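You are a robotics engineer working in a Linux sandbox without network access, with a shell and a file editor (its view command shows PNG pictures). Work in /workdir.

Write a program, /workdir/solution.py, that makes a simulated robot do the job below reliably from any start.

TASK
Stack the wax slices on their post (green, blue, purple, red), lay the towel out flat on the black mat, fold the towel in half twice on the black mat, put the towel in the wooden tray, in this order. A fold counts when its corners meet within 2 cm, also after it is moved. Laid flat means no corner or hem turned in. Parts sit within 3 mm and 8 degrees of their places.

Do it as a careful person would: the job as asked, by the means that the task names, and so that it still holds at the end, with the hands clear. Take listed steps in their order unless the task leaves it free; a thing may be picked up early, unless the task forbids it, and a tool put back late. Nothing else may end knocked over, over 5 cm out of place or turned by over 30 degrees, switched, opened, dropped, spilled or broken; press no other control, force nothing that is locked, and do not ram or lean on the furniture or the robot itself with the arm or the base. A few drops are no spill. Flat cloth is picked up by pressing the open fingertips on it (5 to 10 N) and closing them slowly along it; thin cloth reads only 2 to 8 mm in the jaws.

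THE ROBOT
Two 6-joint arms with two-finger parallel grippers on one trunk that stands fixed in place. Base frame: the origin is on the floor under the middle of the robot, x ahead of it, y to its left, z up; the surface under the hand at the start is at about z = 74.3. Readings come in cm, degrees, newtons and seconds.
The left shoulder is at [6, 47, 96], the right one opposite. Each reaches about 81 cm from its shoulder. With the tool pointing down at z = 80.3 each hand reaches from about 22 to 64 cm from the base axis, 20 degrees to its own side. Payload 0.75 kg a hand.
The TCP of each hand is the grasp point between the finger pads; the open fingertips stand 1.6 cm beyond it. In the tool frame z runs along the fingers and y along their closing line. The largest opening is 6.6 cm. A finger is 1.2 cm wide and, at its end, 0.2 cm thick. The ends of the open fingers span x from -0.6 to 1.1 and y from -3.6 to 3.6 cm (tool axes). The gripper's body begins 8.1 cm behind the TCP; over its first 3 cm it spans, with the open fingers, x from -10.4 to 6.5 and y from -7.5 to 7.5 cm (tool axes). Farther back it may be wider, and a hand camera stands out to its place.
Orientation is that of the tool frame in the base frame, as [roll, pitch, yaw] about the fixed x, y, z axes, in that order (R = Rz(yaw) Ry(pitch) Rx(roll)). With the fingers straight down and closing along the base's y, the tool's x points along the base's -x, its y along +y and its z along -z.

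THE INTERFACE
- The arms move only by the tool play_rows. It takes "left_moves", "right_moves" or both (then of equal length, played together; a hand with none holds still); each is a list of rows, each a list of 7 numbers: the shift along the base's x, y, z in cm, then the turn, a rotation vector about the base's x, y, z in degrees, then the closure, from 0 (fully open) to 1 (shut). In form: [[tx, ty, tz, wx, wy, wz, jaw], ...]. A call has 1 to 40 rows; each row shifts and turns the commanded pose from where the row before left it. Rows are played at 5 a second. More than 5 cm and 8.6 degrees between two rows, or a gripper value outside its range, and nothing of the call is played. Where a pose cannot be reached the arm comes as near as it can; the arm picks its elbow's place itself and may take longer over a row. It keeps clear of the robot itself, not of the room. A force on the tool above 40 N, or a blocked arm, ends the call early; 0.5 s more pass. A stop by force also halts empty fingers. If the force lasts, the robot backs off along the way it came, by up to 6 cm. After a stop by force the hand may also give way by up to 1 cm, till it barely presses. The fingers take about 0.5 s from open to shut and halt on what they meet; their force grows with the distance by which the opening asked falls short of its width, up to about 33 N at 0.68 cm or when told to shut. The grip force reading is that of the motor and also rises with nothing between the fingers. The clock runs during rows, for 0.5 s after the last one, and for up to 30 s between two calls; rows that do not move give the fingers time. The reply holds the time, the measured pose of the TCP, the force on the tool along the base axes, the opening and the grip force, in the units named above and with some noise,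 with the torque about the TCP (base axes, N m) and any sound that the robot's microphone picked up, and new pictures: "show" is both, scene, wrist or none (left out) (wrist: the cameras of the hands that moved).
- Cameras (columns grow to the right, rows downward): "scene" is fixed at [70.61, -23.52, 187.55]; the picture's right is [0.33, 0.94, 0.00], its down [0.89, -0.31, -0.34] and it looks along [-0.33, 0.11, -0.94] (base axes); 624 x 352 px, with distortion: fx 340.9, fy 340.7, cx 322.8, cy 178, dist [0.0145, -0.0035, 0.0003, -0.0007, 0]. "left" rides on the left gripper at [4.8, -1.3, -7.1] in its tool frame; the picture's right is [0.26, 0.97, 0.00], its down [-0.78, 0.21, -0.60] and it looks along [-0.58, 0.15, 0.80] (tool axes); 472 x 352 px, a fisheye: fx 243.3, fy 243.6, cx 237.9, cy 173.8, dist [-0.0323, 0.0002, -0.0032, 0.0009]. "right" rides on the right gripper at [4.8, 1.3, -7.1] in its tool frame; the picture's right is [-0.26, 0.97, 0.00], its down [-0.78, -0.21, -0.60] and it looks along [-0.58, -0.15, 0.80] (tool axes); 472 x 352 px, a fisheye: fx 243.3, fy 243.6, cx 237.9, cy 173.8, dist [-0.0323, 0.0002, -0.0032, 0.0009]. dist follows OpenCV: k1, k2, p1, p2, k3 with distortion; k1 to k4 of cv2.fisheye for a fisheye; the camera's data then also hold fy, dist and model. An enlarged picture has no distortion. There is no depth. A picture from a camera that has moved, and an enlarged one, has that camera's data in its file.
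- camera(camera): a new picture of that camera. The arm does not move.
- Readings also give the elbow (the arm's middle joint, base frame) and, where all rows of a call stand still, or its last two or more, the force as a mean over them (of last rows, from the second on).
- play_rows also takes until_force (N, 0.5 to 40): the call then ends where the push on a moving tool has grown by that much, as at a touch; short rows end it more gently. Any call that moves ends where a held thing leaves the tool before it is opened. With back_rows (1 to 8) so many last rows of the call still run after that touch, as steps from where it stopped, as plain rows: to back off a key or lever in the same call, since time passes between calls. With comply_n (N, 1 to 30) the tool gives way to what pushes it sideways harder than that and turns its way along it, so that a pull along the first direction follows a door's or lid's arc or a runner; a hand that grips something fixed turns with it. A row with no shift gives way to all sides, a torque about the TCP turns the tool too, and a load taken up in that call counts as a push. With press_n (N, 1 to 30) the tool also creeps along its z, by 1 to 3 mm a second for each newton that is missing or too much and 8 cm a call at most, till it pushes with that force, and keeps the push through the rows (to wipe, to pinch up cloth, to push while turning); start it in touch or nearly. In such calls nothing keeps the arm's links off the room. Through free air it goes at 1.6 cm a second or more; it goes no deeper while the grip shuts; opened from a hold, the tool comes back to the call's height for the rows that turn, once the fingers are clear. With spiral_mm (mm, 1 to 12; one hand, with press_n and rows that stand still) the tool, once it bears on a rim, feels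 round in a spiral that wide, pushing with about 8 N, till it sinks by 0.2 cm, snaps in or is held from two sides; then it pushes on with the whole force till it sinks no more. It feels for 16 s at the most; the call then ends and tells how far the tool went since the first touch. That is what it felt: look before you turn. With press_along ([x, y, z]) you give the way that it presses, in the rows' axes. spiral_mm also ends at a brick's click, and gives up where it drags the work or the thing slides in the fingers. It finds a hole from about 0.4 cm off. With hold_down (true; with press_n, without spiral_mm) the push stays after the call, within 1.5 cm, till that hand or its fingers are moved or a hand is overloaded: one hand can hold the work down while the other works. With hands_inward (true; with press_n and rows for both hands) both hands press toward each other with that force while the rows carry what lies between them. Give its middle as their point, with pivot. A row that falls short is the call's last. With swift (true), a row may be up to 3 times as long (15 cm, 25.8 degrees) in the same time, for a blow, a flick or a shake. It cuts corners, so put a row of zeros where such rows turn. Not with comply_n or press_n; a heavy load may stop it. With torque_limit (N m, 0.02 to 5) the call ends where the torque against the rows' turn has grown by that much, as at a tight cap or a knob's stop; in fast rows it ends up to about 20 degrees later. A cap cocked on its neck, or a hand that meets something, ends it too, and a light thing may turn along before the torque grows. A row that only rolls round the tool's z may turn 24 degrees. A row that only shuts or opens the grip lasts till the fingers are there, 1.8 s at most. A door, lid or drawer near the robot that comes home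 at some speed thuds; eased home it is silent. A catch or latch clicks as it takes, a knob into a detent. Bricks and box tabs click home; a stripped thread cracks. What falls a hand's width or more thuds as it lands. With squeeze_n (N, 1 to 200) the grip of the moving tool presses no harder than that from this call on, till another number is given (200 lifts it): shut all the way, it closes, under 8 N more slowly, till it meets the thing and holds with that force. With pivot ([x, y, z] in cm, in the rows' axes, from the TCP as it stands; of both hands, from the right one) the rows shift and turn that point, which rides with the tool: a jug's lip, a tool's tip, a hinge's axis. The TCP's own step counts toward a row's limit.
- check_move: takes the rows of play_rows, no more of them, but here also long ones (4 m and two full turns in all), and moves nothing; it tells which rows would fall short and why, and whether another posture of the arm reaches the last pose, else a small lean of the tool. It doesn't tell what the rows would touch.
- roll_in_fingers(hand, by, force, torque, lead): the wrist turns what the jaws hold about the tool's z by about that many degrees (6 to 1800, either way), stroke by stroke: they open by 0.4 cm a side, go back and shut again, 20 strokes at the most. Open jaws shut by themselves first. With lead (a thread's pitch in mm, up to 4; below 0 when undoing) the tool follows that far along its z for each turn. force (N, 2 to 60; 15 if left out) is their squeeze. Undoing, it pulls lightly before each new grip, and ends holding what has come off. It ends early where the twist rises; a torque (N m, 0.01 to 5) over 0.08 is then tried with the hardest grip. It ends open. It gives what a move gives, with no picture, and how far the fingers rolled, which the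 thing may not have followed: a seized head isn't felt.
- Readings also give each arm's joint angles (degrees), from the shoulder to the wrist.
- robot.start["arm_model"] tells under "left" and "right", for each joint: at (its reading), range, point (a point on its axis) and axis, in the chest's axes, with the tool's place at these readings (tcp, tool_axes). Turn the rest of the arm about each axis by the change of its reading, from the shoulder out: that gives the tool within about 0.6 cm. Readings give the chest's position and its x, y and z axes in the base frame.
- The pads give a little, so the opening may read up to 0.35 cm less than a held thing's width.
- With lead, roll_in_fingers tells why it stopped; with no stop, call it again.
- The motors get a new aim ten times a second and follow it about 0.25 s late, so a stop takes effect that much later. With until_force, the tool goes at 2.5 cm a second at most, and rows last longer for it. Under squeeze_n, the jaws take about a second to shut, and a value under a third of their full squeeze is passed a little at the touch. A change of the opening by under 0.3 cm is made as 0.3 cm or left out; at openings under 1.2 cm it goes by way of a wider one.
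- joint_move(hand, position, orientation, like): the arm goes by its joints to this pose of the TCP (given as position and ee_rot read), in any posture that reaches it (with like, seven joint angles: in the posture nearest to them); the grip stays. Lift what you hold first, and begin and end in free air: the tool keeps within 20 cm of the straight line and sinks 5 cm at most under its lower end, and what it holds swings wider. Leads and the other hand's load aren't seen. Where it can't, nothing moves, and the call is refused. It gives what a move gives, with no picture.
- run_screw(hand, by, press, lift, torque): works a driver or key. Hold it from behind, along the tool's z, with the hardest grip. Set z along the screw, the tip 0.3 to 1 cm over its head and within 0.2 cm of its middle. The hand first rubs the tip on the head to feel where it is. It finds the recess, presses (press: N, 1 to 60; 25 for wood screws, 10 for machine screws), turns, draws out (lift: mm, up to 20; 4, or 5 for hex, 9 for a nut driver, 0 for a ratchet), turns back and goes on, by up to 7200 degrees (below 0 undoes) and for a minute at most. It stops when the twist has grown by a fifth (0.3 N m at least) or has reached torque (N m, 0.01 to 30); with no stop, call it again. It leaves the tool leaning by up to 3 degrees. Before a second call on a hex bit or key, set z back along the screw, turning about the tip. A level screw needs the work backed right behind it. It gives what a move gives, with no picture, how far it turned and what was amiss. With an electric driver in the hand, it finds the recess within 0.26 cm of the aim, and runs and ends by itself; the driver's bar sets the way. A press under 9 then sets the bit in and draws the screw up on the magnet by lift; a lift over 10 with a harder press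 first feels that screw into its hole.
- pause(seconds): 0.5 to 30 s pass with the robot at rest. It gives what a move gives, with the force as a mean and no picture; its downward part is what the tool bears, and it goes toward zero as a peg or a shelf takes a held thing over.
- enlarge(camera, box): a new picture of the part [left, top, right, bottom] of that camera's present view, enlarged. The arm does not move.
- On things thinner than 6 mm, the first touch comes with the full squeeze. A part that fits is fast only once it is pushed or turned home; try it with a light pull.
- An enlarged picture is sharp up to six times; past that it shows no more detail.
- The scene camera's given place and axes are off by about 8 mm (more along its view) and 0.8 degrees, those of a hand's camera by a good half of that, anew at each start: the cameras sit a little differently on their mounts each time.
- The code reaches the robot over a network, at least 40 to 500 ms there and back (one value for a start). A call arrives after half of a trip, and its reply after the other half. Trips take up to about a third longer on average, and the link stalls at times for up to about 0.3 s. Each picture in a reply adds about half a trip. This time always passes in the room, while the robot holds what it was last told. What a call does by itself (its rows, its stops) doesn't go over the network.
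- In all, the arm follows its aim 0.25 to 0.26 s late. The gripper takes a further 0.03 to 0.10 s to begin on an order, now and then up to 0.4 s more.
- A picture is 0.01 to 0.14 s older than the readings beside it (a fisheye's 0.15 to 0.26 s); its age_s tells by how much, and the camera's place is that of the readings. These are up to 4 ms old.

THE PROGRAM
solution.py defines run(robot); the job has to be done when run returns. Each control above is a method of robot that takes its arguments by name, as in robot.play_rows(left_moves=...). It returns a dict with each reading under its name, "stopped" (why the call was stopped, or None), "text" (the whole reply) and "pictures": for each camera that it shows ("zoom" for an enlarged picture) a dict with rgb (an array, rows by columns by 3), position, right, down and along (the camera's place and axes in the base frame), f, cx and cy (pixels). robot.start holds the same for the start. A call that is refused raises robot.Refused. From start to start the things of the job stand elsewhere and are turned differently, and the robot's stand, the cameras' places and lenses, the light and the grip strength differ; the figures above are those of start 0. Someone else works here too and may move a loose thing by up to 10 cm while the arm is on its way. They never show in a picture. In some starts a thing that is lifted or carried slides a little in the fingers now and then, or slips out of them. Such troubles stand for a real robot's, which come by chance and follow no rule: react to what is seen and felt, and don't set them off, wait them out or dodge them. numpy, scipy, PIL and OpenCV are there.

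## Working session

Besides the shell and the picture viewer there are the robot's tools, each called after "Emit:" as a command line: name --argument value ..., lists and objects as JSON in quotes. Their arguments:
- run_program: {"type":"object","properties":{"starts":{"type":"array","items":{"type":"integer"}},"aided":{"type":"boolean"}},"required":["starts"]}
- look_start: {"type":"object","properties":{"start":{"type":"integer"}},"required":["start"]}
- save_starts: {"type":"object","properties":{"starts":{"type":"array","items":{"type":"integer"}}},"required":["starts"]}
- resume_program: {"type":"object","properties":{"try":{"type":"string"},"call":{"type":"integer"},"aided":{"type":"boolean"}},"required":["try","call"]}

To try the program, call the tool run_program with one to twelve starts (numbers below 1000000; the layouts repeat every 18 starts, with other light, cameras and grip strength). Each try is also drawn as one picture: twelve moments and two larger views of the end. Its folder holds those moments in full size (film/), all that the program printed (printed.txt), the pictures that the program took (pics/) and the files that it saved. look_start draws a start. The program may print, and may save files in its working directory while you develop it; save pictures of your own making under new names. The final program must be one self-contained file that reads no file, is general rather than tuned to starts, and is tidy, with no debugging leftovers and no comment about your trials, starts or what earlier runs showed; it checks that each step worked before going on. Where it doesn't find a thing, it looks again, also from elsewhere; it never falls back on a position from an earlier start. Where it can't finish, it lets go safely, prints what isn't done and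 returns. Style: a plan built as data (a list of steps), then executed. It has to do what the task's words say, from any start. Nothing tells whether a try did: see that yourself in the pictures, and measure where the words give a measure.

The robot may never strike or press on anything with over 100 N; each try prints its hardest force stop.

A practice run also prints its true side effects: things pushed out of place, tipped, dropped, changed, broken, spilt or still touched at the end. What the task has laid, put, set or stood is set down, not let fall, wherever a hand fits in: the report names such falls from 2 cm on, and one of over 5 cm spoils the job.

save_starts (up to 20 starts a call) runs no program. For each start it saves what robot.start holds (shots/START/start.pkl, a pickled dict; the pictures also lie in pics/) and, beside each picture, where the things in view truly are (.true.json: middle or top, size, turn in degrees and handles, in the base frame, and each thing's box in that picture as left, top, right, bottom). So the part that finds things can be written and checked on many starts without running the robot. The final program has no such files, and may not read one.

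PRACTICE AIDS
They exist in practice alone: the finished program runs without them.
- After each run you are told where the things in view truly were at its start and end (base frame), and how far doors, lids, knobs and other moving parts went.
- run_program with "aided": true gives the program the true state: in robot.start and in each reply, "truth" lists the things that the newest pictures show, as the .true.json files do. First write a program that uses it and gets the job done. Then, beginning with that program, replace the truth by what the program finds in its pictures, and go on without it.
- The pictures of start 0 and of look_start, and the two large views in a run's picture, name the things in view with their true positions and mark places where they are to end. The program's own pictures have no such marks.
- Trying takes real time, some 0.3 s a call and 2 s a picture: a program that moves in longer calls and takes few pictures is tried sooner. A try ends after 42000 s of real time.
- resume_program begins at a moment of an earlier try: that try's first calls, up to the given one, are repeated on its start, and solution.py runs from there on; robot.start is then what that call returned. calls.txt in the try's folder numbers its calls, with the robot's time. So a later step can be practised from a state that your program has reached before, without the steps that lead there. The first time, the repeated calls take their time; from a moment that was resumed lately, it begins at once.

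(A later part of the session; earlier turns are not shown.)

```bash
cd /workdir; cat src/f_towel.py
```

```text
# ---------------------------------------------------------------- handling cloth

# how far inside the border the inner finger lands, opening, tilt toward the cloth, push (N),
# and how far the hand slides inward for each centimetre that a finger closes
Style = namedtuple("Style", "bite opening tilt press slide")
ONE_LAYER = (Style(2.9, 4.0, 5, 8, 0.9), Style(3.6, 5.2, 10, 10, 0.9), Style(4.8, 6.4, 5, 8, 0.5))
TWO_LAYERS = (Style(2.8, 4.0, 12, 8, 1.0), Style(3.0, 4.6, 12, 10, 1.0))
FOUR_LAYERS = (Style(4.0, 6.2, 30, 4, 1.0), Style(4.6, 6.6, 24, 7, 1.0))
THINNEST_PINCH, THICKEST_PINCH = 0.06, 1.35


def holds_cloth(arm):
    return arm.command.opening == 0 and arm.reading.opening > THINNEST_PINCH


def look_at_mat(rig):
    """The outline of the towel on and round the mat, or None."""
    low, high = rig.mat.middle - 29, rig.mat.middle + 29
    view = rig.look(at=[at_height(corner, MAT_TOP) for corner in Rectangle(rig.mat.middle, (48, 52), 0).corners])
    return towel_in(view, low, high, CLOTH_TOP)


class Pinch:
    """A pinch of the cloth at a spot of its border; pose is None where the arm cannot make it."""

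    def __init__(self, rig, arm, spot, inward, facing, styles=ONE_LAYER, at_corner=True):
        self.rig, self.arm, self.spot, self.inward, self.facing = rig, arm, spot, inward, facing
        self.styles, self.at_corner = styles, at_corner
        self.plan(styles[0])

    def plan(self, style):
        """Chooses the pose, best one that closes straight inward and faces as wished."""
        self.style, self.cost, self.pose = style, math.inf, None
        half = style.opening / 2 * heading(style.tilt)
        widest = 60 if self.at_corner else 10
        for skew, way in itertools.product(sorted(range(-widest, widest + 1, 10), key=abs), (-90, 90)):
            along = heading(bearing(self.inward) + skew)
            cost = (skew / 45) ** 2 + (wrap(bearing(along) + way - self.facing) / 150) ** 2
            if cost >= self.cost:
                continue
            place = at_height(self.spot + style.bite * unit(self.inward + 0.6 * along) - half[0] * along,
                              MAT_TOP + TOUCH + max(half[1], 0.25))
            poses = (Pose(place, tool_axes(bearing(along) + way, lean), style.opening).tipped(along, style.tilt)
                     for lean in sorted(range(-20, 43, 2), key=abs))
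            pose = self.arm.easiest(poses, 2.5)
            room = min(self.rig.clearance(pose.backed(distance)) for distance in (0, 4, 8))
            cost += 2 * (1 + pose.axes[2, 2]) + max(2 - room, 0) * self.at_corner
            cost += max(0.3 - pose.clearance(self.rig.tub_rim), 0)
            if cost < self.cost and self.arm.strain(pose) == 0 and room > 0.5:
                self.cost, self.pose, self.along = cost, pose, along

    def correct(self, view):
        """Moves the pinch to where the hand's camera sees the spot; tells whether it is still there."""
        towel = towel_in(view, self.spot - 8, self.spot + 8, CLOTH_TOP, 0.08, 2.7)
        spot = towel and (towel.corner_like if self.at_corner else towel.edge_like)(self.spot, self.inward, 2.5)
        print("CORRECT", self.arm.name, self.spot, spot)
        if spot is not None:
            self.spot, self.pose = spot, self.pose.but(shift=at_height(spot - self.spot, 0))
        return spot is not None or bool(towel and towel.edge_like(self.spot, self.inward, 2.0) is not None)


def touch_down(rig, poses):
    """Sets the open fingertips down lightly; they pass the tub's rim at a distance."""
    def above(pose):
        away = at_height(min((pose.place - rig.tub_rim)[:, :2], key=length), 0)
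        return pose.backed(5.5).but(shift=np.clip(8 - length(away), 0, 3) * unit(away))

    rig.follow({arm: [above(pose), *[pose.but(shift=1.8 * UP)] * 2] for arm, pose in poses.items()}, step=2.5)
    for arm in poses:
        arm.take_up_lag()
    rig.follow({arm: [pose.but(shift=-0.5 * UP)] for arm, pose in poses.items()}, step=1.2)


def closing(pose, slide):
    """Poses that shut the jaws; the lower finger keeps its height and the hand slides as given."""
    way = pose.opening / 2 * at_height(slide, -abs(pose.axes[2, 1]))
    return [pose, pose] + [pose.but(opening=0, shift=part * way) for part in (0.3, 0.6, 0.85, 1, 1)]


def shut_and_lift(rig, slides, press):
    """Shuts the fingers on the cloth and lifts it a little; what is too thick for cloth is put back."""
    starts = {arm: arm.aim for arm in slides}
    rig.follow({arm: closing(starts[arm], slide) for arm, slide in slides.items()},
               press_n=press, press_along=[0, 0, -1], squeeze_n=30)
    rig.follow({arm: [arm.aim.but(shift=4.5 * UP)] for arm in slides}, step=1.5, squeeze_n=200)
    for arm, start in starts.items():
        if arm.reading.opening > THICKEST_PINCH:
            rig.go(arm, arm.aim.but(shift=-4.5 * UP), start, start, *lifted(start), step=1.5)
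        arm.take_up_lag()


def pick(rig, *pinches):
    """Makes the pinches, in their next style where one misses; tells whether all hold."""
    for attempt, style in enumerate(pinches[0].styles):
        for pinch in pinches:
            pinch.plan(style)
        if not (all(pinch.pose for pinch in pinches) and hover(rig, {pinch.arm: pinch.pose for pinch in pinches})
                and all(pinch.correct(rig.look(pinch.arm)) for pinch in pinches)):
            return False
        touch_down(rig, {pinch.arm: pinch.pose for pinch in pinches})
        if any(pinch.arm.pose.place[2] > pinch.pose.place[2] + 1.3 for pinch in pinches):
            rig.follow({pinch.arm: [pinch.pose.backed(8)] for pinch in pinches})
            return False
        for pinch in pinches:
            pinch.hold = pinch.arm.pose.place[:2] + style.opening / 2 * heading(style.tilt)[0] * pinch.along
        slide = style.slide * heading(style.tilt)[0]
        shut_and_lift(rig, {pinch.arm: slide * pinch.along for pinch in pinches}, style.press)
        for pinch in pinches:
            print("HOLD", attempt, pinch.arm.name, pinch.hold - pinch.spot, pinch.along, pinch.arm.reading.opening)
        pinches = [pinch for pinch in pinches if not holds_cloth(pinch.arm)]
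        if not pinches:
            return True
    return False


def release_pose(rig, arm, place, facing, inward, best_tilt=28, best_lean=0):
    """The pose at a place in which held cloth best leans outward, so that its border falls that way."""
    def drawback(angles):
        swing, lean, tilt = angles
        return (swing / 25) ** 2 + ((best_lean - lean) / 25) ** 2 + ((best_tilt - tilt) / 20) ** 2

    choices = itertools.product((-24, -12, 0, 12, 24), range(-40, 41, 8), range(best_tilt, -36, -7))
    poses = (Pose(place, tool_axes(facing + swing, lean), 0).tipped(inward, tilt)
             for swing, lean, tilt in sorted(choices, key=drawback))
    return rig.easiest(arm, poses, rig.tub_rim)


def lower(rig, poses):
    """Lowers held cloth onto the poses."""
    for height in (0.9, 0):
        for arm in poses:
            arm.take_up_lag()
        rig.follow({arm: [pose.but(shift=height * UP)] * 2 for arm, pose in poses.items()}, step=1.3)


def lifted(pose):
    return [pose, pose.but(shift=4 * UP), pose.but(shift=9 * UP)]


def set_down(rig, poses, widest=FULL_OPENING):
    """Sets held cloth down and lets go; the lower finger keeps its height as it opens."""
    lower(rig, poses)
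    paths = {arm: [pose.but(opening=opening, shift=(0.5 + opening / 2 * abs(pose.axes[2, 1])) * UP)
                   for opening in np.linspace(1.8, widest, 4)] for arm, pose in poses.items()}
    rig.follow({arm: [*path, path[-1]] for arm, path in paths.items()})
    rig.follow({arm: lifted(arm.aim) for arm in poses}, step=1.5)


def smooth_down(rig, arm, pose, outward):
    """Sets held cloth down; the inner finger stays while the outer one strokes its border flat."""
    lower(rig, {arm: pose})
    stroke = np.sign(pose.axes[:2, 1] @ outward) * pose.axes[:, 1]
    rig.go(arm, *[pose.but(opening=opening, shift=min(opening + 0.6, 5.6) / 2 * stroke + 0.3 * UP)
                  for opening in (0, *np.linspace(1.3, 5.6, 8), 5.6)])
    rig.go(arm, *lifted(arm.aim), step=1.5)


def let_go(rig):
    """Lowers what the hands hold to the table and opens them."""
    for arm in rig.arms:
        if holds_cloth(arm):
            rig.go(arm, arm.reaching(at_height(arm.pose.place, CLOTH_TOP + 3), 0, arm.pose.facing, most=45), step=3)
    rig.follow({arm: [arm.aim.but(opening=FULL_OPENING)] * 2 for arm in rig.arms})
    park(rig)


# ---------------------------------------------------------------- laying the towel flat

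TENSION = 1.8       # how much farther apart than just taut the soft arms are sent


def near_edge(rig):
    return rig.mat.middle[0] - MAT_SIZE[0] / 2


def middle_line(rig):
    """The y, as nearly between the arms as can be, on which the towel's length fits on the mat."""
    return np.clip(-10, rig.mat.middle[1] - 2.2, rig.mat.middle[1] + 1)


def look_for_heap(rig):
    """The outline of the towel anywhere on the table: from above, else from the hands."""
    park(rig)
    views = (rig.look(arm) for arm in (None, *rig.arms))
    heap = next(filter(None, (towel_in(view, (10, -70), (100, 90), HEAP_TOP, 0.4)
                              for view in itertools.chain(views, side_views(rig)))), None)
    if heap is None:
        raise Failure("the towel is not to be seen")
    return heap


def pick_from_heap(rig, attempt):
    """Pinches the towel's top layer with one hand, near its border."""
    heap = look_for_heap(rig)
    arm = rig.left if heap.box.middle[1] > 0 else rig.right
    rig.go(arm, *[arm.viewing(at_height(heap.box.middle, HEAP_TOP), 36)] * 4, step=4.5)
    heap = towel_in(rig.look(arm), heap.box.middle - 28, heap.box.middle + 28, HEAP_TOP, 0.2)
    if heap is None:
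        return
    inner = Rectangle(heap.box.middle, np.maximum(heap.box.size - 6.5 - 1.5 * (attempt % 4), 0.5), heap.box.yaw)
    wish = min(inner.corners, key=lambda corner: length(corner - arm.shoulder[:2]))
    spots = sorted((wish + step for step in itertools.product(range(-16, 17), repeat=2)),
                   key=lambda spot: length(spot - wish) + 10 * max(1.5 - heap.depth(spot), 0))
    height = TRAY_FLOOR + 1.4 if rig.tray.outside(wish) < 0 else CLOTH_TOP
    pose = rig.easiest(arm, (arm.reaching(at_height(spot, height), 3.8, bearing(inner.middle - wish), most=30)
                             for spot in spots[:150]))
    if hover(rig, {arm: pose}):
        touch_down(rig, {arm: pose})
        shut_and_lift(rig, {arm: np.zeros(2)}, 7)


def trail(rig, arm):
    """Lets the towel hang from one hand and draws it over the mat; returns the way it was drawn, or None."""
    here, near = arm.pose.place, near_edge(rig)
    start = np.array([near + 7, min(-arm.side * 17 + 0.3 * rig.mat.middle[1], rig.post[1] - 13), MAT_TOP + 45])
    end = np.array([near + 21, arm.side * 17 + 0.6 * rig.mat.middle[1], MAT_TOP + 15])
    way = [arm.reaching(at_height(here, max(here[2], 98)), 0, lean=20), arm.reaching(at_height(here, 126), 0, lean=50),
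           arm.reaching([min(here[0], near + 26), rig.mat.middle[1] / 2, 125], 0, lean=50),
           *[arm.reaching(start, 0, lean=40)] * 3, arm.reaching(end, 0, lean=20)]
    return None if rig.go(arm, *way, step=3.8) else unit((end - start)[:2])


def pick_tail(rig, holder, arm):
    """Pinches the end of the towel that trails behind the holding hand; tells whether both hands hold."""
    park(rig, [arm])
    drawn = trail(rig, holder)
    towel = drawn is not None and look_at_mat(rig)
    if not towel or not towel.corners:
        return False
    pinches = {corner: Pinch(rig, arm, corner.place, corner.inward, -arm.side * 20) for corner in towel.corners}
    tail = min(pinches, key=lambda corner: pinches[corner].cost + corner.place @ drawn - 5 * corner.neatness)
    return pick(rig, pinches[tail]) and holds_cloth(holder)


def pair_merit(a, b):
    """How likely two tips are the ends of one of the towel's edges, best of a long one."""
    span, way = length(b.place - a.place), unit(b.place - a.place)
    merit = 1.2 * math.exp(-((span - TOWEL_LENGTH + 1) / 6) ** 2) + span / 100
    for corner, toward in ((a, way), (b, -way)):
        off = min(abs(wrap(bearing(edge) - bearing(toward))) for edge in corner.edges)
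        merit += corner.neatness * (0.6 + math.exp(-(off / 22) ** 2)) + (150 - corner.angle) / 300
    return merit


def choose_pair(rig, towel, with_worst):
    """Pinches for both hands at the two most promising tips of the towel, or None; one may have to be its worst."""
    best, choice = -math.inf, None
    worst = min(towel.corners, key=lambda corner: corner.neatness, default=None)
    for a, b in itertools.permutations(towel.corners, 2):
        across = a.place - b.place
        if (length(across) > 20 and abs(wrap(bearing(across) - 90)) < 100 and pair_merit(a, b) > best
                and (worst in (a, b) or not with_worst)):
            pinches = [Pinch(rig, arm, corner.place, corner.inward, bearing(across) - 90 - arm.side * 80)
                       for arm, corner in zip(rig.arms, (a, b))]
            merit = pair_merit(a, b) - 0.12 * sum(pinch.cost for pinch in pinches)
            if merit > best:
                best, choice = merit, pinches
    return choice


def abreast(rig, waypoints):
    """Paths of both hands through (x, height over the mat, distance between the hands, turn toward each other)."""
    return {arm: [arm.reaching([x, middle_line(rig) + arm.side * span / 2, MAT_TOP + height], 0, -arm.side * facing,
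                               lean=min(height, 20)) for x, height, span, facing in waypoints] for arm in rig.arms}


def hand_span(rig):
    return length(rig.left.pose.place - rig.right.pose.place)


def stretch(rig):
    """Holds the towel up between both hands and draws it taut; tells whether they hold it well apart."""
    near, span = near_edge(rig), max(hand_span(rig) - 1, 20)
    x = np.clip((rig.left.pose.place[0] + rig.right.pose.place[0]) / 2, near + 6, near + 18)
    paths = abreast(rig, [(x, 30, span - 4, 80), *[(near + 5, 35, span - slack, 80) for slack in (4, 3, 2, 1, 0)]])
    if rig.follow({arm: [arm.aim.but(shift=5 * UP), *path] for arm, path in paths.items()}):
        return False
    for _ in range(2):
        rig.follow(abreast(rig, [(near + 5, 35, 43, 80)]), step=0.5, until_force=6)
        print("PULL", span, hand_span(rig))
        if not TOWEL_WIDTH - 1 < hand_span(rig) < TOWEL_LENGTH - 4.5:
            break
    print("TAUT", hand_span(rig))
    return all(map(holds_cloth, rig.arms)) and hand_span(rig) > TOWEL_WIDTH + 0.5


def lay(rig):
    """Drags the towel that hangs between the hands over the table's edge onto the mat."""
    near, span = near_edge(rig), min(hand_span(rig) + TENSION, 37)
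    end = near + TOWEL_WIDTH + np.interp(near, (31, 37), (1.2, 0.3))
    if not rig.follow(abreast(rig, [(near - 6, 31, span, 80), (near - 6, 28, span, 80), (near + 7, 19, span, 75),
                                    (end - 7, 7, span, 55), (end - 1.5, 3, span, 45)]), step=3):
        set_down(rig, {arm: release_pose(rig, arm, pose.place, pose.facing, heading(-arm.side * 135))
                       for arm, (pose,) in abreast(rig, [(end, 1.1, span, 45)]).items()})


def lies_flat(rig):
    """Whether the whole towel is seen, with four square corners, all on the mat."""
    park(rig)
    towel = rig.towel = look_at_mat(rig)
    if towel:
        print("FLAT?", towel.box.size, round(towel.box.yaw), round(towel.area), [(*c.place.round(1).tolist(), c.square) for c in towel.corners])
    return bool(towel and sum(corner.square for corner in towel.corners) == 4 and abs(towel.box.yaw) > 75
                and towel.area > 0.95 * TOWEL_LENGTH * TOWEL_WIDTH and rig.mat.outside(towel.points).max() < 0)


def lay_flat(rig):
    """Takes the towel up by ever better tips and lays it down again till it lies flat."""
    better, pairs_left, heap_picks = rig.left, 0, itertools.count()
    for moves in range(24):
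        holding = [arm for arm in rig.arms if holds_cloth(arm)]
        if len(holding) == 2:
            if stretch(rig):
                lay(rig)
            elif all(map(holds_cloth, rig.arms)):
                other = rig.other(better)
                rig.go(other, *[other.aim.but(opening=FULL_OPENING)] * 3)
        elif holding:
            better, pairs_left = rig.other(holding[0]), 6
            if not pick_tail(rig, holding[0], better):
                let_go(rig)
        elif lies_flat(rig) and moves:
            return True
        else:
            spread = rig.towel and rig.towel.area > 400 and rig.mat.outside(rig.towel.box.middle) < 0
            snagged = spread and pairs_left == 3 and rig.towel.area > 0.85 * TOWEL_LENGTH * TOWEL_WIDTH
            pair = spread and pairs_left and choose_pair(rig, rig.towel, with_worst=snagged)
            pairs_left = pairs_left - 1 if pair and pick(rig, *pair) else 0
            if not pair:
                pick_from_heap(rig, next(heap_picks))
    return False


# ---------------------------------------------------------------- folding

# Where a hand lets go, from where the corners would meet at once, and the offset that the top corner is to have:
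# the cloth draws back a little, and the inner layer of the second fold comes out longer than the outer one.
FIRST_FOLD_LEADS = {"left": ((-0.65, 0.85), (0.0, 0.1)), "right": ((-0.4, 0.8), (-0.3, 1.4))}
SECOND_FOLD_LEAD = ((-0.3, 0.15), (0.35, -0.55))

# Part of the way, added height and part of the hands' turn: the hands come down early and turn late,
# so that the upper layer stays drawn and cannot buckle ahead of them.
FIRST_FOLD_ARC = ((0.2, 4, 0.1), (0.45, 7.5, 0.3), (0.68, 3, 0.55), (0.8, 1, 0.85), (0.9, 0.5, 1), (0.9, 0.5, 1))


class Lead:
    """A shift of the place where a hand lets go, corrected by how the corners come to lie."""

    def __init__(self, shift, wished_offset):
        self.shift, self.wished_offset, self.weight = np.array(shift), wished_offset, 3

    def correct(self, bunch):
        self.weight += 1
        self.shift -= np.clip(bunch.offset - self.wished_offset, -1.2, 1.2) / min(self.weight, 6)


def own_corners(towel):
    """The tips at the corners of a rectangular outline along y: far right, far left, near left, near right."""
    box = Rectangle(towel.box.middle, towel.box.size, 90 + wrap(towel.box.yaw - 90, 180))
    return [min(towel.corners, key=lambda tip: length(tip.place - corner)) for corner in box.corners]


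def mirrored(offset, inward, onto):
    """What becomes of an offset from a corner when the corner is turned over onto another."""
    return length(offset) * heading(bearing(onto) + bearing(inward) - bearing(offset))


def with_room(rig, arm, pose):
    """The pose with the hand's body swung over the mat as far as it takes to pass the things beside it."""
    return rig.easiest(arm, (pose.tipped([0, arm.side], angle) for angle in range(0, 31, 5)), rig.tub_rim, margin=2)


def first_fold(rig):
    """Lays the far corners on the near ones; the hands keep their lean, so that the pinched cloth stays level."""
    far_right, far_left, near_left, near_right = own_corners(rig.towel)
    targets = {Pinch(rig, arm, a.place, a.inward, -arm.side * 45): b
               for arm, a, b in ((rig.left, far_left, near_left), (rig.right, far_right, near_right))}
    if not all(pinch.pose for pinch in targets) or not pick(rig, *targets):
        return False

    def goals(places):
        poses = {}
        for place, lead, (pinch, target) in zip(places, rig.first_leads.values(), targets.items()):
            place = place + lead.shift + 0.9 * mirrored(pinch.hold - pinch.spot, pinch.inward, target.inward)
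            inward = mirrored(pinch.along, pinch.inward, target.inward)
            facing = bearing(inward) + bearing(pinch.along) - pinch.pose.facing
            poses[pinch.arm] = release_pose(rig, pinch.arm, at_height(place, MAT_TOP + 1.6), facing, inward,
                                            best_lean=max(pinch.pose.lean - 5, 0))
            print("LEANS", pinch.arm.name, np.array([pinch.pose.lean, poses[pinch.arm].lean, wrap(poses[pinch.arm].facing - facing), abs(math.degrees(math.asin(poses[pinch.arm].axes[2, 1])))]))
        return poses

    places = [target.place + [0.6, 0] for target in targets.values()]
    legs = {arm: Leg(arm, arm.aim, goal) for arm, goal in goals(places).items()}
    rig.follow({arm: [with_room(rig, arm, leg.at(turned).but(place=leg.at(part).place + height * UP))
                      for part, height, turned in FIRST_FOLD_ARC] for arm, leg in legs.items()}, step=2)
    for i, (pinch, target) in enumerate(targets.items()):
        below = towel_in(rig.look(pinch.arm), target.place - 8, target.place + 8, CLOTH_TOP, 0.08, 2.2)
        seen = below and below.corner_like(target.place, target.inward, 2.0)
        print("TARGET", target.place, seen)
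        if seen is not None:
            places[i] = seen
    set_down(rig, goals(places))
    rig.covered, rig.leads_to_judge = {arm: [place] for arm, place in zip(rig.arms, places)}, dict(rig.first_leads)
    return True


def end_of_strip(outline, corner, inward):
    """The middle of the end of the folded strip that has the given near corner."""
    guess = corner + TOWEL_WIDTH / 4 * heading(wrap(bearing(inward) + 90, 180))
    middle = outline.edge_like(guess, inward, 3.0)
    return guess if middle is None else middle


def second_fold(rig):
    """Takes both layers of the strip's right end by their middle and lays them on its left end.

    Where that end is out of reach, the strip is first dragged nearer.
    """
    arm, left, right = rig.right, rig.bunches[rig.left], rig.bunches[rig.right]
    way = unit(left.middle - right.middle)
    pinch = Pinch(rig, arm, end_of_strip(right.outline, right.middle, way), way, 0, TWO_LAYERS, at_corner=False)
    if not pick(rig, pinch):
        return False
    if not 0.365 < arm.reading.opening < 0.56:
        set_down(rig, {arm: release_pose(rig, arm, at_height(pinch.hold, MAT_TOP + 1.3), pinch.pose.facing, way)})
        return False
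    depth = (pinch.hold - right.middle) @ way
    goal = end_of_strip(left.outline, left.middle, -way)
    upright = Pose(pinch.pose.place, tool_axes(pinch.pose.facing, 8), 0)
    drag = min(range(30), key=lambda d: arm.strain(upright.but(place=at_height(goal - (2 + d) * way, MAT_TOP + 2.3))))
    print("DRAG", drag)
    if drag:
        rig.go(arm, arm.aim.but(place=at_height(pinch.spot - (drag - 4.5) * way, MAT_TOP + 5.5)), step=2)
        before, left = left, look_at_corners(rig, {rig.left: (left.tip - drag * way, left.inward)}, 2)[rig.left]
        left.add_covered(before.places + left.tip - before.tip)
        way = unit(left.middle - right.middle + drag * way)
        goal = end_of_strip(left.outline, left.middle, -way)
    rig.go(arm, *[upright.but(place=at_height(goal - back * way, MAT_TOP + height))
                  for back, height in ((27, 9.5), (18, 12), (11, 9), (7, 5.5), (7, 5.5))], step=2)
    below = towel_in(rig.look(arm), goal - 10, goal + 10, CLOTH_TOP, 0.08, 2.2)
    seen = below and below.edge_like(goal, -way, 2.5)
    print("TARGET", goal, seen)
    print("SLANT", left.middle, right.middle, way, np.array([depth]))
    goal = (goal if seen is None else seen) + rig.second_lead.shift + 0.8 * ((left.middle - goal) @ way - depth) * way
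    smooth_down(rig, arm, release_pose(rig, arm, at_height(goal, MAT_TOP + 2.3), pinch.pose.facing, -way, 14), way)
    rig.covered, rig.leads_to_judge = {rig.left: left.places}, {rig.left: rig.second_lead}
    return True


def corners_meet(rig, spots):
    """Whether the towel's four corners meet in equal bunches at the spots."""
    rig.bunches = look_at_corners(rig, spots, 4 // len(spots))
    for arm, bunch in rig.bunches.items():
        bunch.add_covered(rig.covered.get(arm, ()))
        if arm in rig.leads_to_judge:
            rig.leads_to_judge[arm].correct(bunch)
        print(f"The corners at the {arm.name} hand are {bunch.gap:.1f} cm apart ({bunch.unseen} hidden).")
        print("GAP", arm.name, round(bunch.gap, 2), np.round(rig.covered.get(arm, ()), 2).tolist())
    rig.leads_to_judge = {}
    return all(bunch.meets for bunch in rig.bunches.values())


def near_corner(towel, side):
    """The near corner of an outline's rectangle on the left (1) or right (-1), and the way inward from it."""
    inward = heading(wrap(towel.box.yaw, 90) - 45 * side)
    return min(towel.box.corners, key=lambda corner: corner @ inward), inward


def is_folded(rig, size, sides):
    """Whether the towel lies on the mat as a rectangle of a size whose corners meet on the given sides."""
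    park(rig)
    towel = rig.towel = look_at_mat(rig)
    if towel:
        print("FOLDED?", size, towel.box.size, round(towel.box.yaw), round(towel.area), len(towel.corners))
    return bool(towel and len(towel.corners) >= 4 and np.abs(towel.box.size - size).max() < 3.5
                and towel.area > 0.8 * np.prod(towel.box.size) and rig.mat.outside(towel.points).max() < 0.5
                and corners_meet(rig, {arm: near_corner(towel, arm.side) for arm in rig.arms if arm.side in sides}))


is_folded_once = partial(is_folded, size=(TOWEL_LENGTH, TOWEL_WIDTH / 2), sides=(1, -1))
is_folded_twice = partial(is_folded, size=(TOWEL_LENGTH / 2, TOWEL_WIDTH / 2), sides=(1,))


# ---------------------------------------------------------------- into the tray

def look_for_tray(rig, closely=False):
    """Finds the tray from above, with the hand's camera if that fails or is asked for; returns the last view."""
    arm, area = rig.right, Rectangle(rig.mat.middle + [-3, -38], (44, 32), 0)
    park(rig)
    view = rig.look()
    tray = find_tray(view, area)
    if closely or tray is None:
        area = area if tray is None else Rectangle(tray.middle, (5, 5), 0)
        rig.go(arm, *[arm.viewing(at_height(area.middle, TRAY_RIM), 36)] * 4)
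        view = rig.look(arm)
        tray = find_tray(view, area) or tray
    if tray is None:
        raise Failure("the wooden tray is not to be seen")
    print("TRAY", tray.middle, tray.size, tray.yaw)
    rig.tray, rig.obstacles["tray"] = tray, tray.border(TRAY_RIM)
    return view


def put_in_tray(rig):
    """Drags the folded towel by its closed end over the rim, so that its layers keep their places."""
    look_for_tray(rig, closely=True)
    arm, tray = rig.right, rig.tray
    far_right, far_left, near_left, near_right = (corner.place for corner in own_corners(rig.towel))
    closed, loose = (far_right + near_right) / 2, (far_left + near_left) / 2
    pinch = Pinch(rig, arm, closed, unit(loose - closed), 0, FOUR_LAYERS, at_corner=False)
    if not pick(rig, pinch):
        return False
    way = heading(tray.yaw - 90)
    start = arm.pose.place[:2]
    end = tray.point([np.clip(tray.local(start)[0], -2, 2), 0]) + (tray.size[1] / 2 - 4) * way
    lead = length(end - start)
    guides = np.array([start, start - 0.15 * lead * pinch.along, end - 0.6 * lead * way, end])
    t = np.linspace(0, 1, 12)
    track = np.column_stack([(1 - t) ** 3, 3 * t * (1 - t) ** 2, 3 * t * t * (1 - t), t ** 3]) @ guides
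    poses = [Pose(at_height(place, TRAY_RIM + 2.6), tool_axes(bearing(ahead) + 90), 0)
             for place, ahead in zip(track, np.gradient(track, axis=0))]
    rig.go(arm, *poses, step=1.8)
    last = poses[-1].tipped(-way, pinch.style.tilt)
    rig.go(arm, last)
    set_down(rig, {arm: last.but(place=at_height(end, TRAY_FLOOR + 1.6))}, 4.6)
    return True


def is_in_tray(rig):
    view, tray = look_for_tray(rig, closely=True), rig.tray
    towel = rig.towel = towel_in(view, tray.middle - 22, tray.middle + 22, TRAY_FLOOR + 1)
    if towel:
        print("INTRAY?", towel.box.size, round(towel.area), tray.outside(towel.points).max(), tray.local(towel.box.middle))
    return bool(towel and towel.area > 150 and tray.outside(towel.points).max() < 3
                and corners_meet(rig, {rig.right: near_corner(towel, 1)}))
```

```bash
cd /workdir; cat src/b_arms.py src/g_plan.py
```

```text
# ---------------------------------------------------------------- arms

FULL_OPENING = 6.6
FINGERTIPS = np.array([0.3, 0.0, 1.6])      # the middle between the fingertips, in the tool frame
HAND_BOXES = np.array([[[-1.2, -3.5, -4.0], [1.2, 3.5, 0.0]],          # from FINGERTIPS, in the tool frame
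                       [[-2.8, -5.5, -9.7], [2.8, 5.5, -4.0]],
                       [[-10.7, -7.5, -15.0], [6.5, 7.5, -8.7]]])
MAX_ROWS = 40
SPARE_REACH = 1.5


def tool_axes(facing, lean=0.0):
    """Fingers down, closing square to the bearing `facing`, their tips swung toward it by `lean`."""
    return turn(UP * facing) @ turn([0, -lean, 0]) @ np.diag([-1.0, 1.0, -1.0])


class Pose:
    """Place of the middle between the fingertips, axes of the tool and opening of the jaws."""

    def __init__(self, place, axes, opening):
        self.place, self.axes, self.opening = np.array(place, float), axes, opening

    @property
    def tcp(self):
        return self.place - self.axes @ FINGERTIPS

    @property
    def facing(self):
        return bearing(self.axes[:, 1]) - 90

    @property
    def lean(self):
        return bearing(-self.axes[2, [2, 0]])

    def but(self, place=None, axes=None, opening=None, shift=(0, 0, 0)):
        return Pose((self.place if place is None else np.array(place, float)) + shift,
                    self.axes if axes is None else axes,
                    self.opening if opening is None else opening)

    def moved(self, change):
        return self.but(shift=change[:3], axes=turn(change[3:]) @ self.axes)

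    def tipped(self, toward, angle):
        """The pose with the fingers swung toward a level direction."""
        return self.but(axes=turn(angle * np.cross(at_height(toward, 0), UP)) @ self.axes)

    def backed(self, distance):
        return self.but(shift=-distance * self.axes[:, 2])

    def clearance(self, points):
        """The least distance from the hand to any of the points."""
        local, boxes = ((points - self.place) @ self.axes)[:, None], HAND_BOXES.copy()
        boxes[0, :, 1] *= max(self.opening, 4) / FULL_OPENING
        return np.maximum(boxes[:, 0] - local, local - boxes[:, 1]).max(-1).min()

    def change_from(self, other):
        return np.r_[self.place - other.place, turn_vector(self.axes @ other.axes.T)]


class Arm:
    """One arm: its build, the errors of its readings, and what it was last told."""

    def __init__(self, name, start):
        self.name, self.side = name, 1 if name == "left" else -1
        model = start["arm_model"][name]
        points = np.array(model["point"], float)
        self.shoulder = points[1] + start["chest position"]
        self.upper, self.fore = length(points[3] - points[1]), length(points[5] - points[3])
        self.tool = length(model["tcp"] - points[5])
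        self.joint_errors, self.camera_error = np.zeros(6), np.zeros(3)
        self.update(start)
        camera = View(start["pictures"][name])
        self.camera_place = (camera.position - self.reading.place) @ self.reading.axes
        self.camera_axes = self.reading.axes.T @ camera.axes
        self.command = self.reading.but(opening=FULL_OPENING)

    def update(self, reply):
        axes = Rotation.from_euler("xyz", reply[self.name + "_ee_rot"], degrees=True).as_matrix()
        self.reading = Pose(reply[self.name + "_position"] + axes @ FINGERTIPS, axes,
                            reply[self.name + "_opening"])
        self.force = np.array(reply[self.name + "_wrist_force"], float)

    @property
    def pose(self):
        """Where the fingertips are."""
        return self.to_true(self.reading)

    @property
    def aim(self):
        """Where the fingertips were told to be."""
        return self.to_true(self.command)

    def take_up_lag(self):
        """Counts further moves from where the hand has really got to."""
        self.command = self.reading.but(opening=self.command.opening)

    def to_true(self, pose):
        return pose.moved(self.jacobian(pose) @ self.joint_errors)

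    def to_reading(self, pose):
        guess = pose.moved(-self.jacobian(pose) @ self.joint_errors)
        return pose.moved(-self.jacobian(guess) @ self.joint_errors)

    def outward(self, place):
        """Bearing from the shoulder to a place."""
        return bearing(np.asarray(place[:2]) - self.shoulder[:2])

    def swing(self, pose):
        """How far the hand is turned about the vertical against the arm."""
        return wrap(pose.facing - self.outward(pose.place))

    def wrist(self, pose):
        return pose.tcp - self.tool * pose.axes[:, 2]

    def elbow(self, wrist):
        reach = wrist - self.shoulder
        spread = (self.upper ** 2 + reach @ reach - self.fore ** 2) / (2 * self.upper * length(reach))
        rise = math.asin(unit(reach)[2]) + math.acos(min(spread, 1))
        return self.shoulder + self.upper * (math.cos(rise) * unit(at_height(reach, 0)) + math.sin(rise) * UP)

    def spare_reach(self, pose):
        """How much farther from the shoulder the wrist could go at its height."""
        reach = self.wrist(pose) - self.shoulder
        lowest = math.radians(10)
        if reach[2] > (self.upper + self.fore) * math.sin(lowest):
            limit = math.sqrt(max((self.upper + self.fore) ** 2 - reach[2] ** 2, 0))
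        else:
            drop = self.upper * math.sin(lowest) - reach[2]
            limit = self.upper * math.cos(lowest) + math.sqrt(max(self.fore ** 2 - drop ** 2, 0))
        return limit - length(reach[:2])

    def strain(self, pose, spare=SPARE_REACH):
        """Zero for an easy pose; grows toward a stretched arm, a straight wrist and the last joint's ends."""
        pose = pose.moved(-self.jacobian(pose) @ self.joint_errors)
        wrist, (_, closing, along) = self.wrist(pose), pose.axes.T
        forearm = unit(wrist - self.elbow(wrist))
        hinge = np.cross(forearm, along)
        bend = bearing([forearm @ along, length(hinge)])
        droop = math.degrees(math.asin(np.clip(hinge @ unit(np.cross(UP, forearm)), -1, 1)))
        roll = self.swing(pose) + wrap(bearing([hinge @ closing, np.cross(closing, hinge) @ along]) - self.swing(pose))
        return (max(spare - self.spare_reach(pose), 0) + max(17 - bend, 4 - droop, 0) / 4
                + max(abs(roll) - 160, abs(self.swing(pose)) - 160, 0) / 8)

    def reaching(self, place, opening, facing=None, lean=0.0, most=90.0, spare=2.5):
        """The pose at a place whose lean is the nearest to `lean` that the arm takes with ease."""
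        facing = self.outward(place) if facing is None else facing
        leans = sorted(np.arange(0, max(most, lean) + 1, 2.0), key=lambda angle: abs(angle - lean))
        return self.easiest((Pose(place, tool_axes(facing, angle), opening) for angle in leans), spare)

    def within_reach(self, pose, spare):
        """The pose, tipped from or toward the shoulder as far as it takes to reach it."""
        out = heading(self.outward(pose.place))
        return self.easiest((pose.tipped(out, angle) for angle in sorted(range(-40, 41, 2), key=abs)), spare)

    def easiest(self, poses, spare):
        """The first of the poses that is no strain, else the one that is the least."""
        strains = {}
        for pose in poses:
            strains[pose] = self.strain(pose, spare)
            if strains[pose] == 0:
                break
        return min(strains, key=strains.get)

    def viewing(self, point, distance, swing=0.0, lean=0):
        """A pose in which the hand's camera has a point at that distance in the free part of its picture."""
        sight = self.camera_place + distance * unit([-0.22, 0, 1])
        turns = (tool_axes(self.outward(point) + swing, angle)
                 for angle in sorted(range(0, 70, 2), key=lambda angle: abs(angle - lean)))
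        return self.easiest((Pose(point - axes @ sight, axes, FULL_OPENING) for axes in turns), 3.0)

    def jacobian(self, pose):
        """Shift (cm) and turn (degrees) of the fingertips for one degree of each joint."""
        wrist = self.wrist(pose)
        elbow = self.elbow(wrist)
        across, forearm, along = unit(np.cross(UP, wrist - self.shoulder)), unit(wrist - elbow), pose.axes[:, 2]
        axes = np.array([UP, across, across, forearm, unit(np.cross(forearm, along) + 0.05 * across), along])
        points = np.array([self.shoulder, self.shoulder, elbow, wrist, wrist, wrist])
        return np.vstack([np.radians(np.cross(axes, pose.place - points)).T, axes.T])

    def reading_at(self, view):
        """The reading of the fingertips that belongs to an uncorrected picture of the hand's camera."""
        axes = view.axes @ self.camera_axes.T
        return Pose(view.position - axes @ self.camera_place, axes, self.reading.opening)

    def camera_at(self, view, pose):
        """A picture with its camera put where it is when the fingertips have the given pose."""
        view = copy.copy(view)
        view.position = pose.place + pose.axes @ (self.camera_place + self.camera_error)
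        view.axes = pose.axes @ self.camera_axes
        return view


class Leg:
    """A straight move between two poses that turns the wrist the way its range allows."""

    def __init__(self, arm, start, end):
        self.start, self.end = start, end
        self.spin = UP * (arm.swing(end) - arm.swing(start) + arm.outward(end.place) - arm.outward(start.place))
        self.tip = turn_vector(turn(-self.spin) @ end.axes @ start.axes.T)

    def rows(self, step, spin):
        return max(math.ceil(max(length(self.end.place - self.start.place) / step,
                                 length(self.spin + self.tip) / spin) - 0.01), 1)

    def at(self, part):
        return self.end.but(shift=(part - 1) * (self.end.place - self.start.place),
                            axes=turn(part * self.spin) @ turn(part * self.tip) @ self.start.axes)


def cut_into_rows(paths, step, spin, spare):
    """The arms' paths, brought within reach, in steps of at most so many centimetres and degrees."""
    tracks = {arm: [arm.aim] for arm in paths}
    for goals in zip(*paths.values()):
        legs = [Leg(arm, tracks[arm][-1], arm.within_reach(goal, spare)) for arm, goal in zip(paths, goals)]
        count = max(leg.rows(step, spin) for leg in legs)
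        for track, leg in zip(tracks.values(), legs):
            track += [leg.at(row / count) for row in range(1, count + 1)]
    return {arm: track[1:] for arm, track in tracks.items()}


def fell_short(reply):
    """The number of the row at which a move ended out of reach, or 0."""
    found = re.search(r"out of reach.*?row (\d+)", reply["text"])
    return int(found[1]) if found else 0


class Rig:
    """The robot: plays waypoints as rows and takes pictures with corrected cameras."""

    def __init__(self, robot):
        self.robot = robot
        self.arms = self.left, self.right = Arm("left", robot.start), Arm("right", robot.start)
        self.lenses = {name: View(picture) for name, picture in robot.start["pictures"].items()}
        self.scene_error = np.zeros(6)
        self.mat = self.post = self.tub_rim = self.tray = self.towel = None
        self.obstacles = {}
        self.bunches, self.covered = {}, {}
        self.first_leads = {arm: Lead(*FIRST_FOLD_LEADS[arm.name]) for arm in self.arms}
        self.second_lead, self.leads_to_judge = Lead(*SECOND_FOLD_LEAD), {}

    def follow(self, paths, step=4.0, spin=7.5, **options):
        """Moves arms through equally long lists of poses; returns why it stopped early, or None."""
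        spare = SPARE_REACH
        paths = cut_into_rows(paths, step, spin, spare)
        while any(paths.values()):
            paths = cut_into_rows(paths, 4.7, 8.0, spare)
            reply = self.play({arm: [arm.to_reading(pose) for pose in path[:MAX_ROWS]]
                               for arm, path in paths.items()}, **options)
            short_row = fell_short(reply)
            spare += 1.5 * bool(short_row)
            if reply["stopped"] or spare > 5:
                return reply["stopped"] or "out of reach"
            paths = {arm: path[short_row:] or path[-1:] if short_row else path[MAX_ROWS:]
                     for arm, path in paths.items()}
        return None

    def other(self, arm):
        return self.arms[arm is self.left]

    def clearance(self, pose, *more_obstacles):
        return min(map(pose.clearance, (*self.obstacles.values(), *more_obstacles)), default=math.inf)

    def easiest(self, arm, poses, *more_obstacles, margin=1.5):
        """The first of the poses that is no strain and has room, else the one that comes nearest to that."""
        flaws = {}
        for pose in poses:
            room = min(self.clearance(pose.backed(distance), *more_obstacles) for distance in (0, 5))
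            flaws[pose] = arm.strain(pose) + max(margin - room, 0)
            if flaws[pose] == 0:
                break
        return min(flaws, key=flaws.get)

    def go(self, arm, *poses, **options):
        return self.follow({arm: poses}, **options)

    def play(self, commands, **options):
        rows = {}
        for arm, poses in commands.items():
            rows[arm.name + "_moves"] = [
                [*map(float, b.tcp - a.tcp), *map(float, b.change_from(a)[3:]),
                 float(np.clip(1 - b.opening / FULL_OPENING, 0, 1))]
                for a, b in zip([arm.command, *poses], poses)]
        reply = self.robot.play_rows(**rows, **options)
        self.reply = reply
        stopped = reply["stopped"] or fell_short(reply)
        for arm in self.arms:
            arm.update(reply)
        for arm, poses in commands.items():
            arm.command = arm.reading.but(opening=poses[-1].opening) if stopped else poses[-1]
        return reply

    def look(self, arm=None, at=None):
        """A picture of an arm's camera or the scene camera, enlarged round the points `at` if given."""
        name = arm.name if arm else "scene"
        if at is None:
            view = View(self.robot.camera(camera=name)["pictures"][name])
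        else:
            lens = self.lenses[name]
            lens = arm.camera_at(lens, arm.pose) if arm else lens.moved(self.scene_error)
            pixels, size = lens.project(np.reshape(at, (-1, 3))), np.array(lens.rgb.shape[1::-1])
            low = np.clip(pixels.min(0), 0, size - 40)
            box = [*map(int, low), *map(int, np.clip(pixels.max(0), low + 40, size))]
            view = View(self.robot.enlarge(camera=name, box=box)["pictures"]["zoom"])
        if arm is None:
            return view.moved(self.scene_error)
        arm.reading = arm.reading_at(view)
        return arm.camera_at(view, arm.pose)


# ---------------------------------------------------------------- the plan

def survey(rig):
    """Finds the things that the hands have to keep clear of."""
    look_for_tray(rig)
    look_for_post(rig)
    heap = look_for_heap(rig).box
    rig.tub_rim = Rectangle(heap.middle, heap.size + 2.2, heap.yaw).border(TUB_RIM)
    return True


# `do` and `check` tell whether they worked, `release` frees the hands if not. A step that `builds_on`
# the one before is tried again twice at most, while the check of that one holds; else the plan goes back.
Step = namedtuple("Step", "name do check release tries builds_on", defaults=[False])

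PLAN = [
    Step("find the black mat", calibrate, lambda rig: rig.mat is not None, let_go, 2),
    Step("find the tray, the post and the towel", survey, lambda rig: rig.post is not None, let_go, 2),
    *[Step(f"stack the {wax.colour} slice", partial(stack, wax=wax), partial(is_stacked, wax=wax), put_slice_aside, 6)
      for wax in SLICES],
    Step("lay the towel out flat", lay_flat, lies_flat, let_go, 22),
    Step("fold the towel once", first_fold, is_folded_once, let_go, 36, True),
    Step("fold the towel again", second_fold, is_folded_twice, let_go, 30, True),
    Step("put the towel in the tray", put_in_tray, is_in_tray, let_go, 14, True),
]


def attempt(rig, *actions):
    """Whether all the actions work, one after the other."""
    try:
        return all(action(rig) for action in actions)
    except (Failure, rig.robot.Refused, ValueError) as trouble:
        print(trouble)
        return False


def execute(rig, plan):
    """Works through a plan; returns the steps that are left undone."""
    index, misses, tries = 0, 0, [step.tries for step in plan]
    while index < len(plan) and tries[index]:
        step = plan[index]
        tries[index] -= 1
        worked = attempt(rig, step.do, step.check)
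        print("Done:" if worked else "Not yet:", step.name)
        if worked:
            index, misses = index + 1, 0
            continue
        attempt(rig, step.release)
        misses += 1
        while plan[index].builds_on and (misses > 2 or not attempt(rig, plan[index - 1].check)):
            index -= 1
    return plan[index:]


def run(robot):
    rig = Rig(robot)
    undone = execute(rig, PLAN)
    attempt(rig, park)
    print("Not done: " + ", ".join(step.name for step in undone) if undone else "All steps are done.")
```

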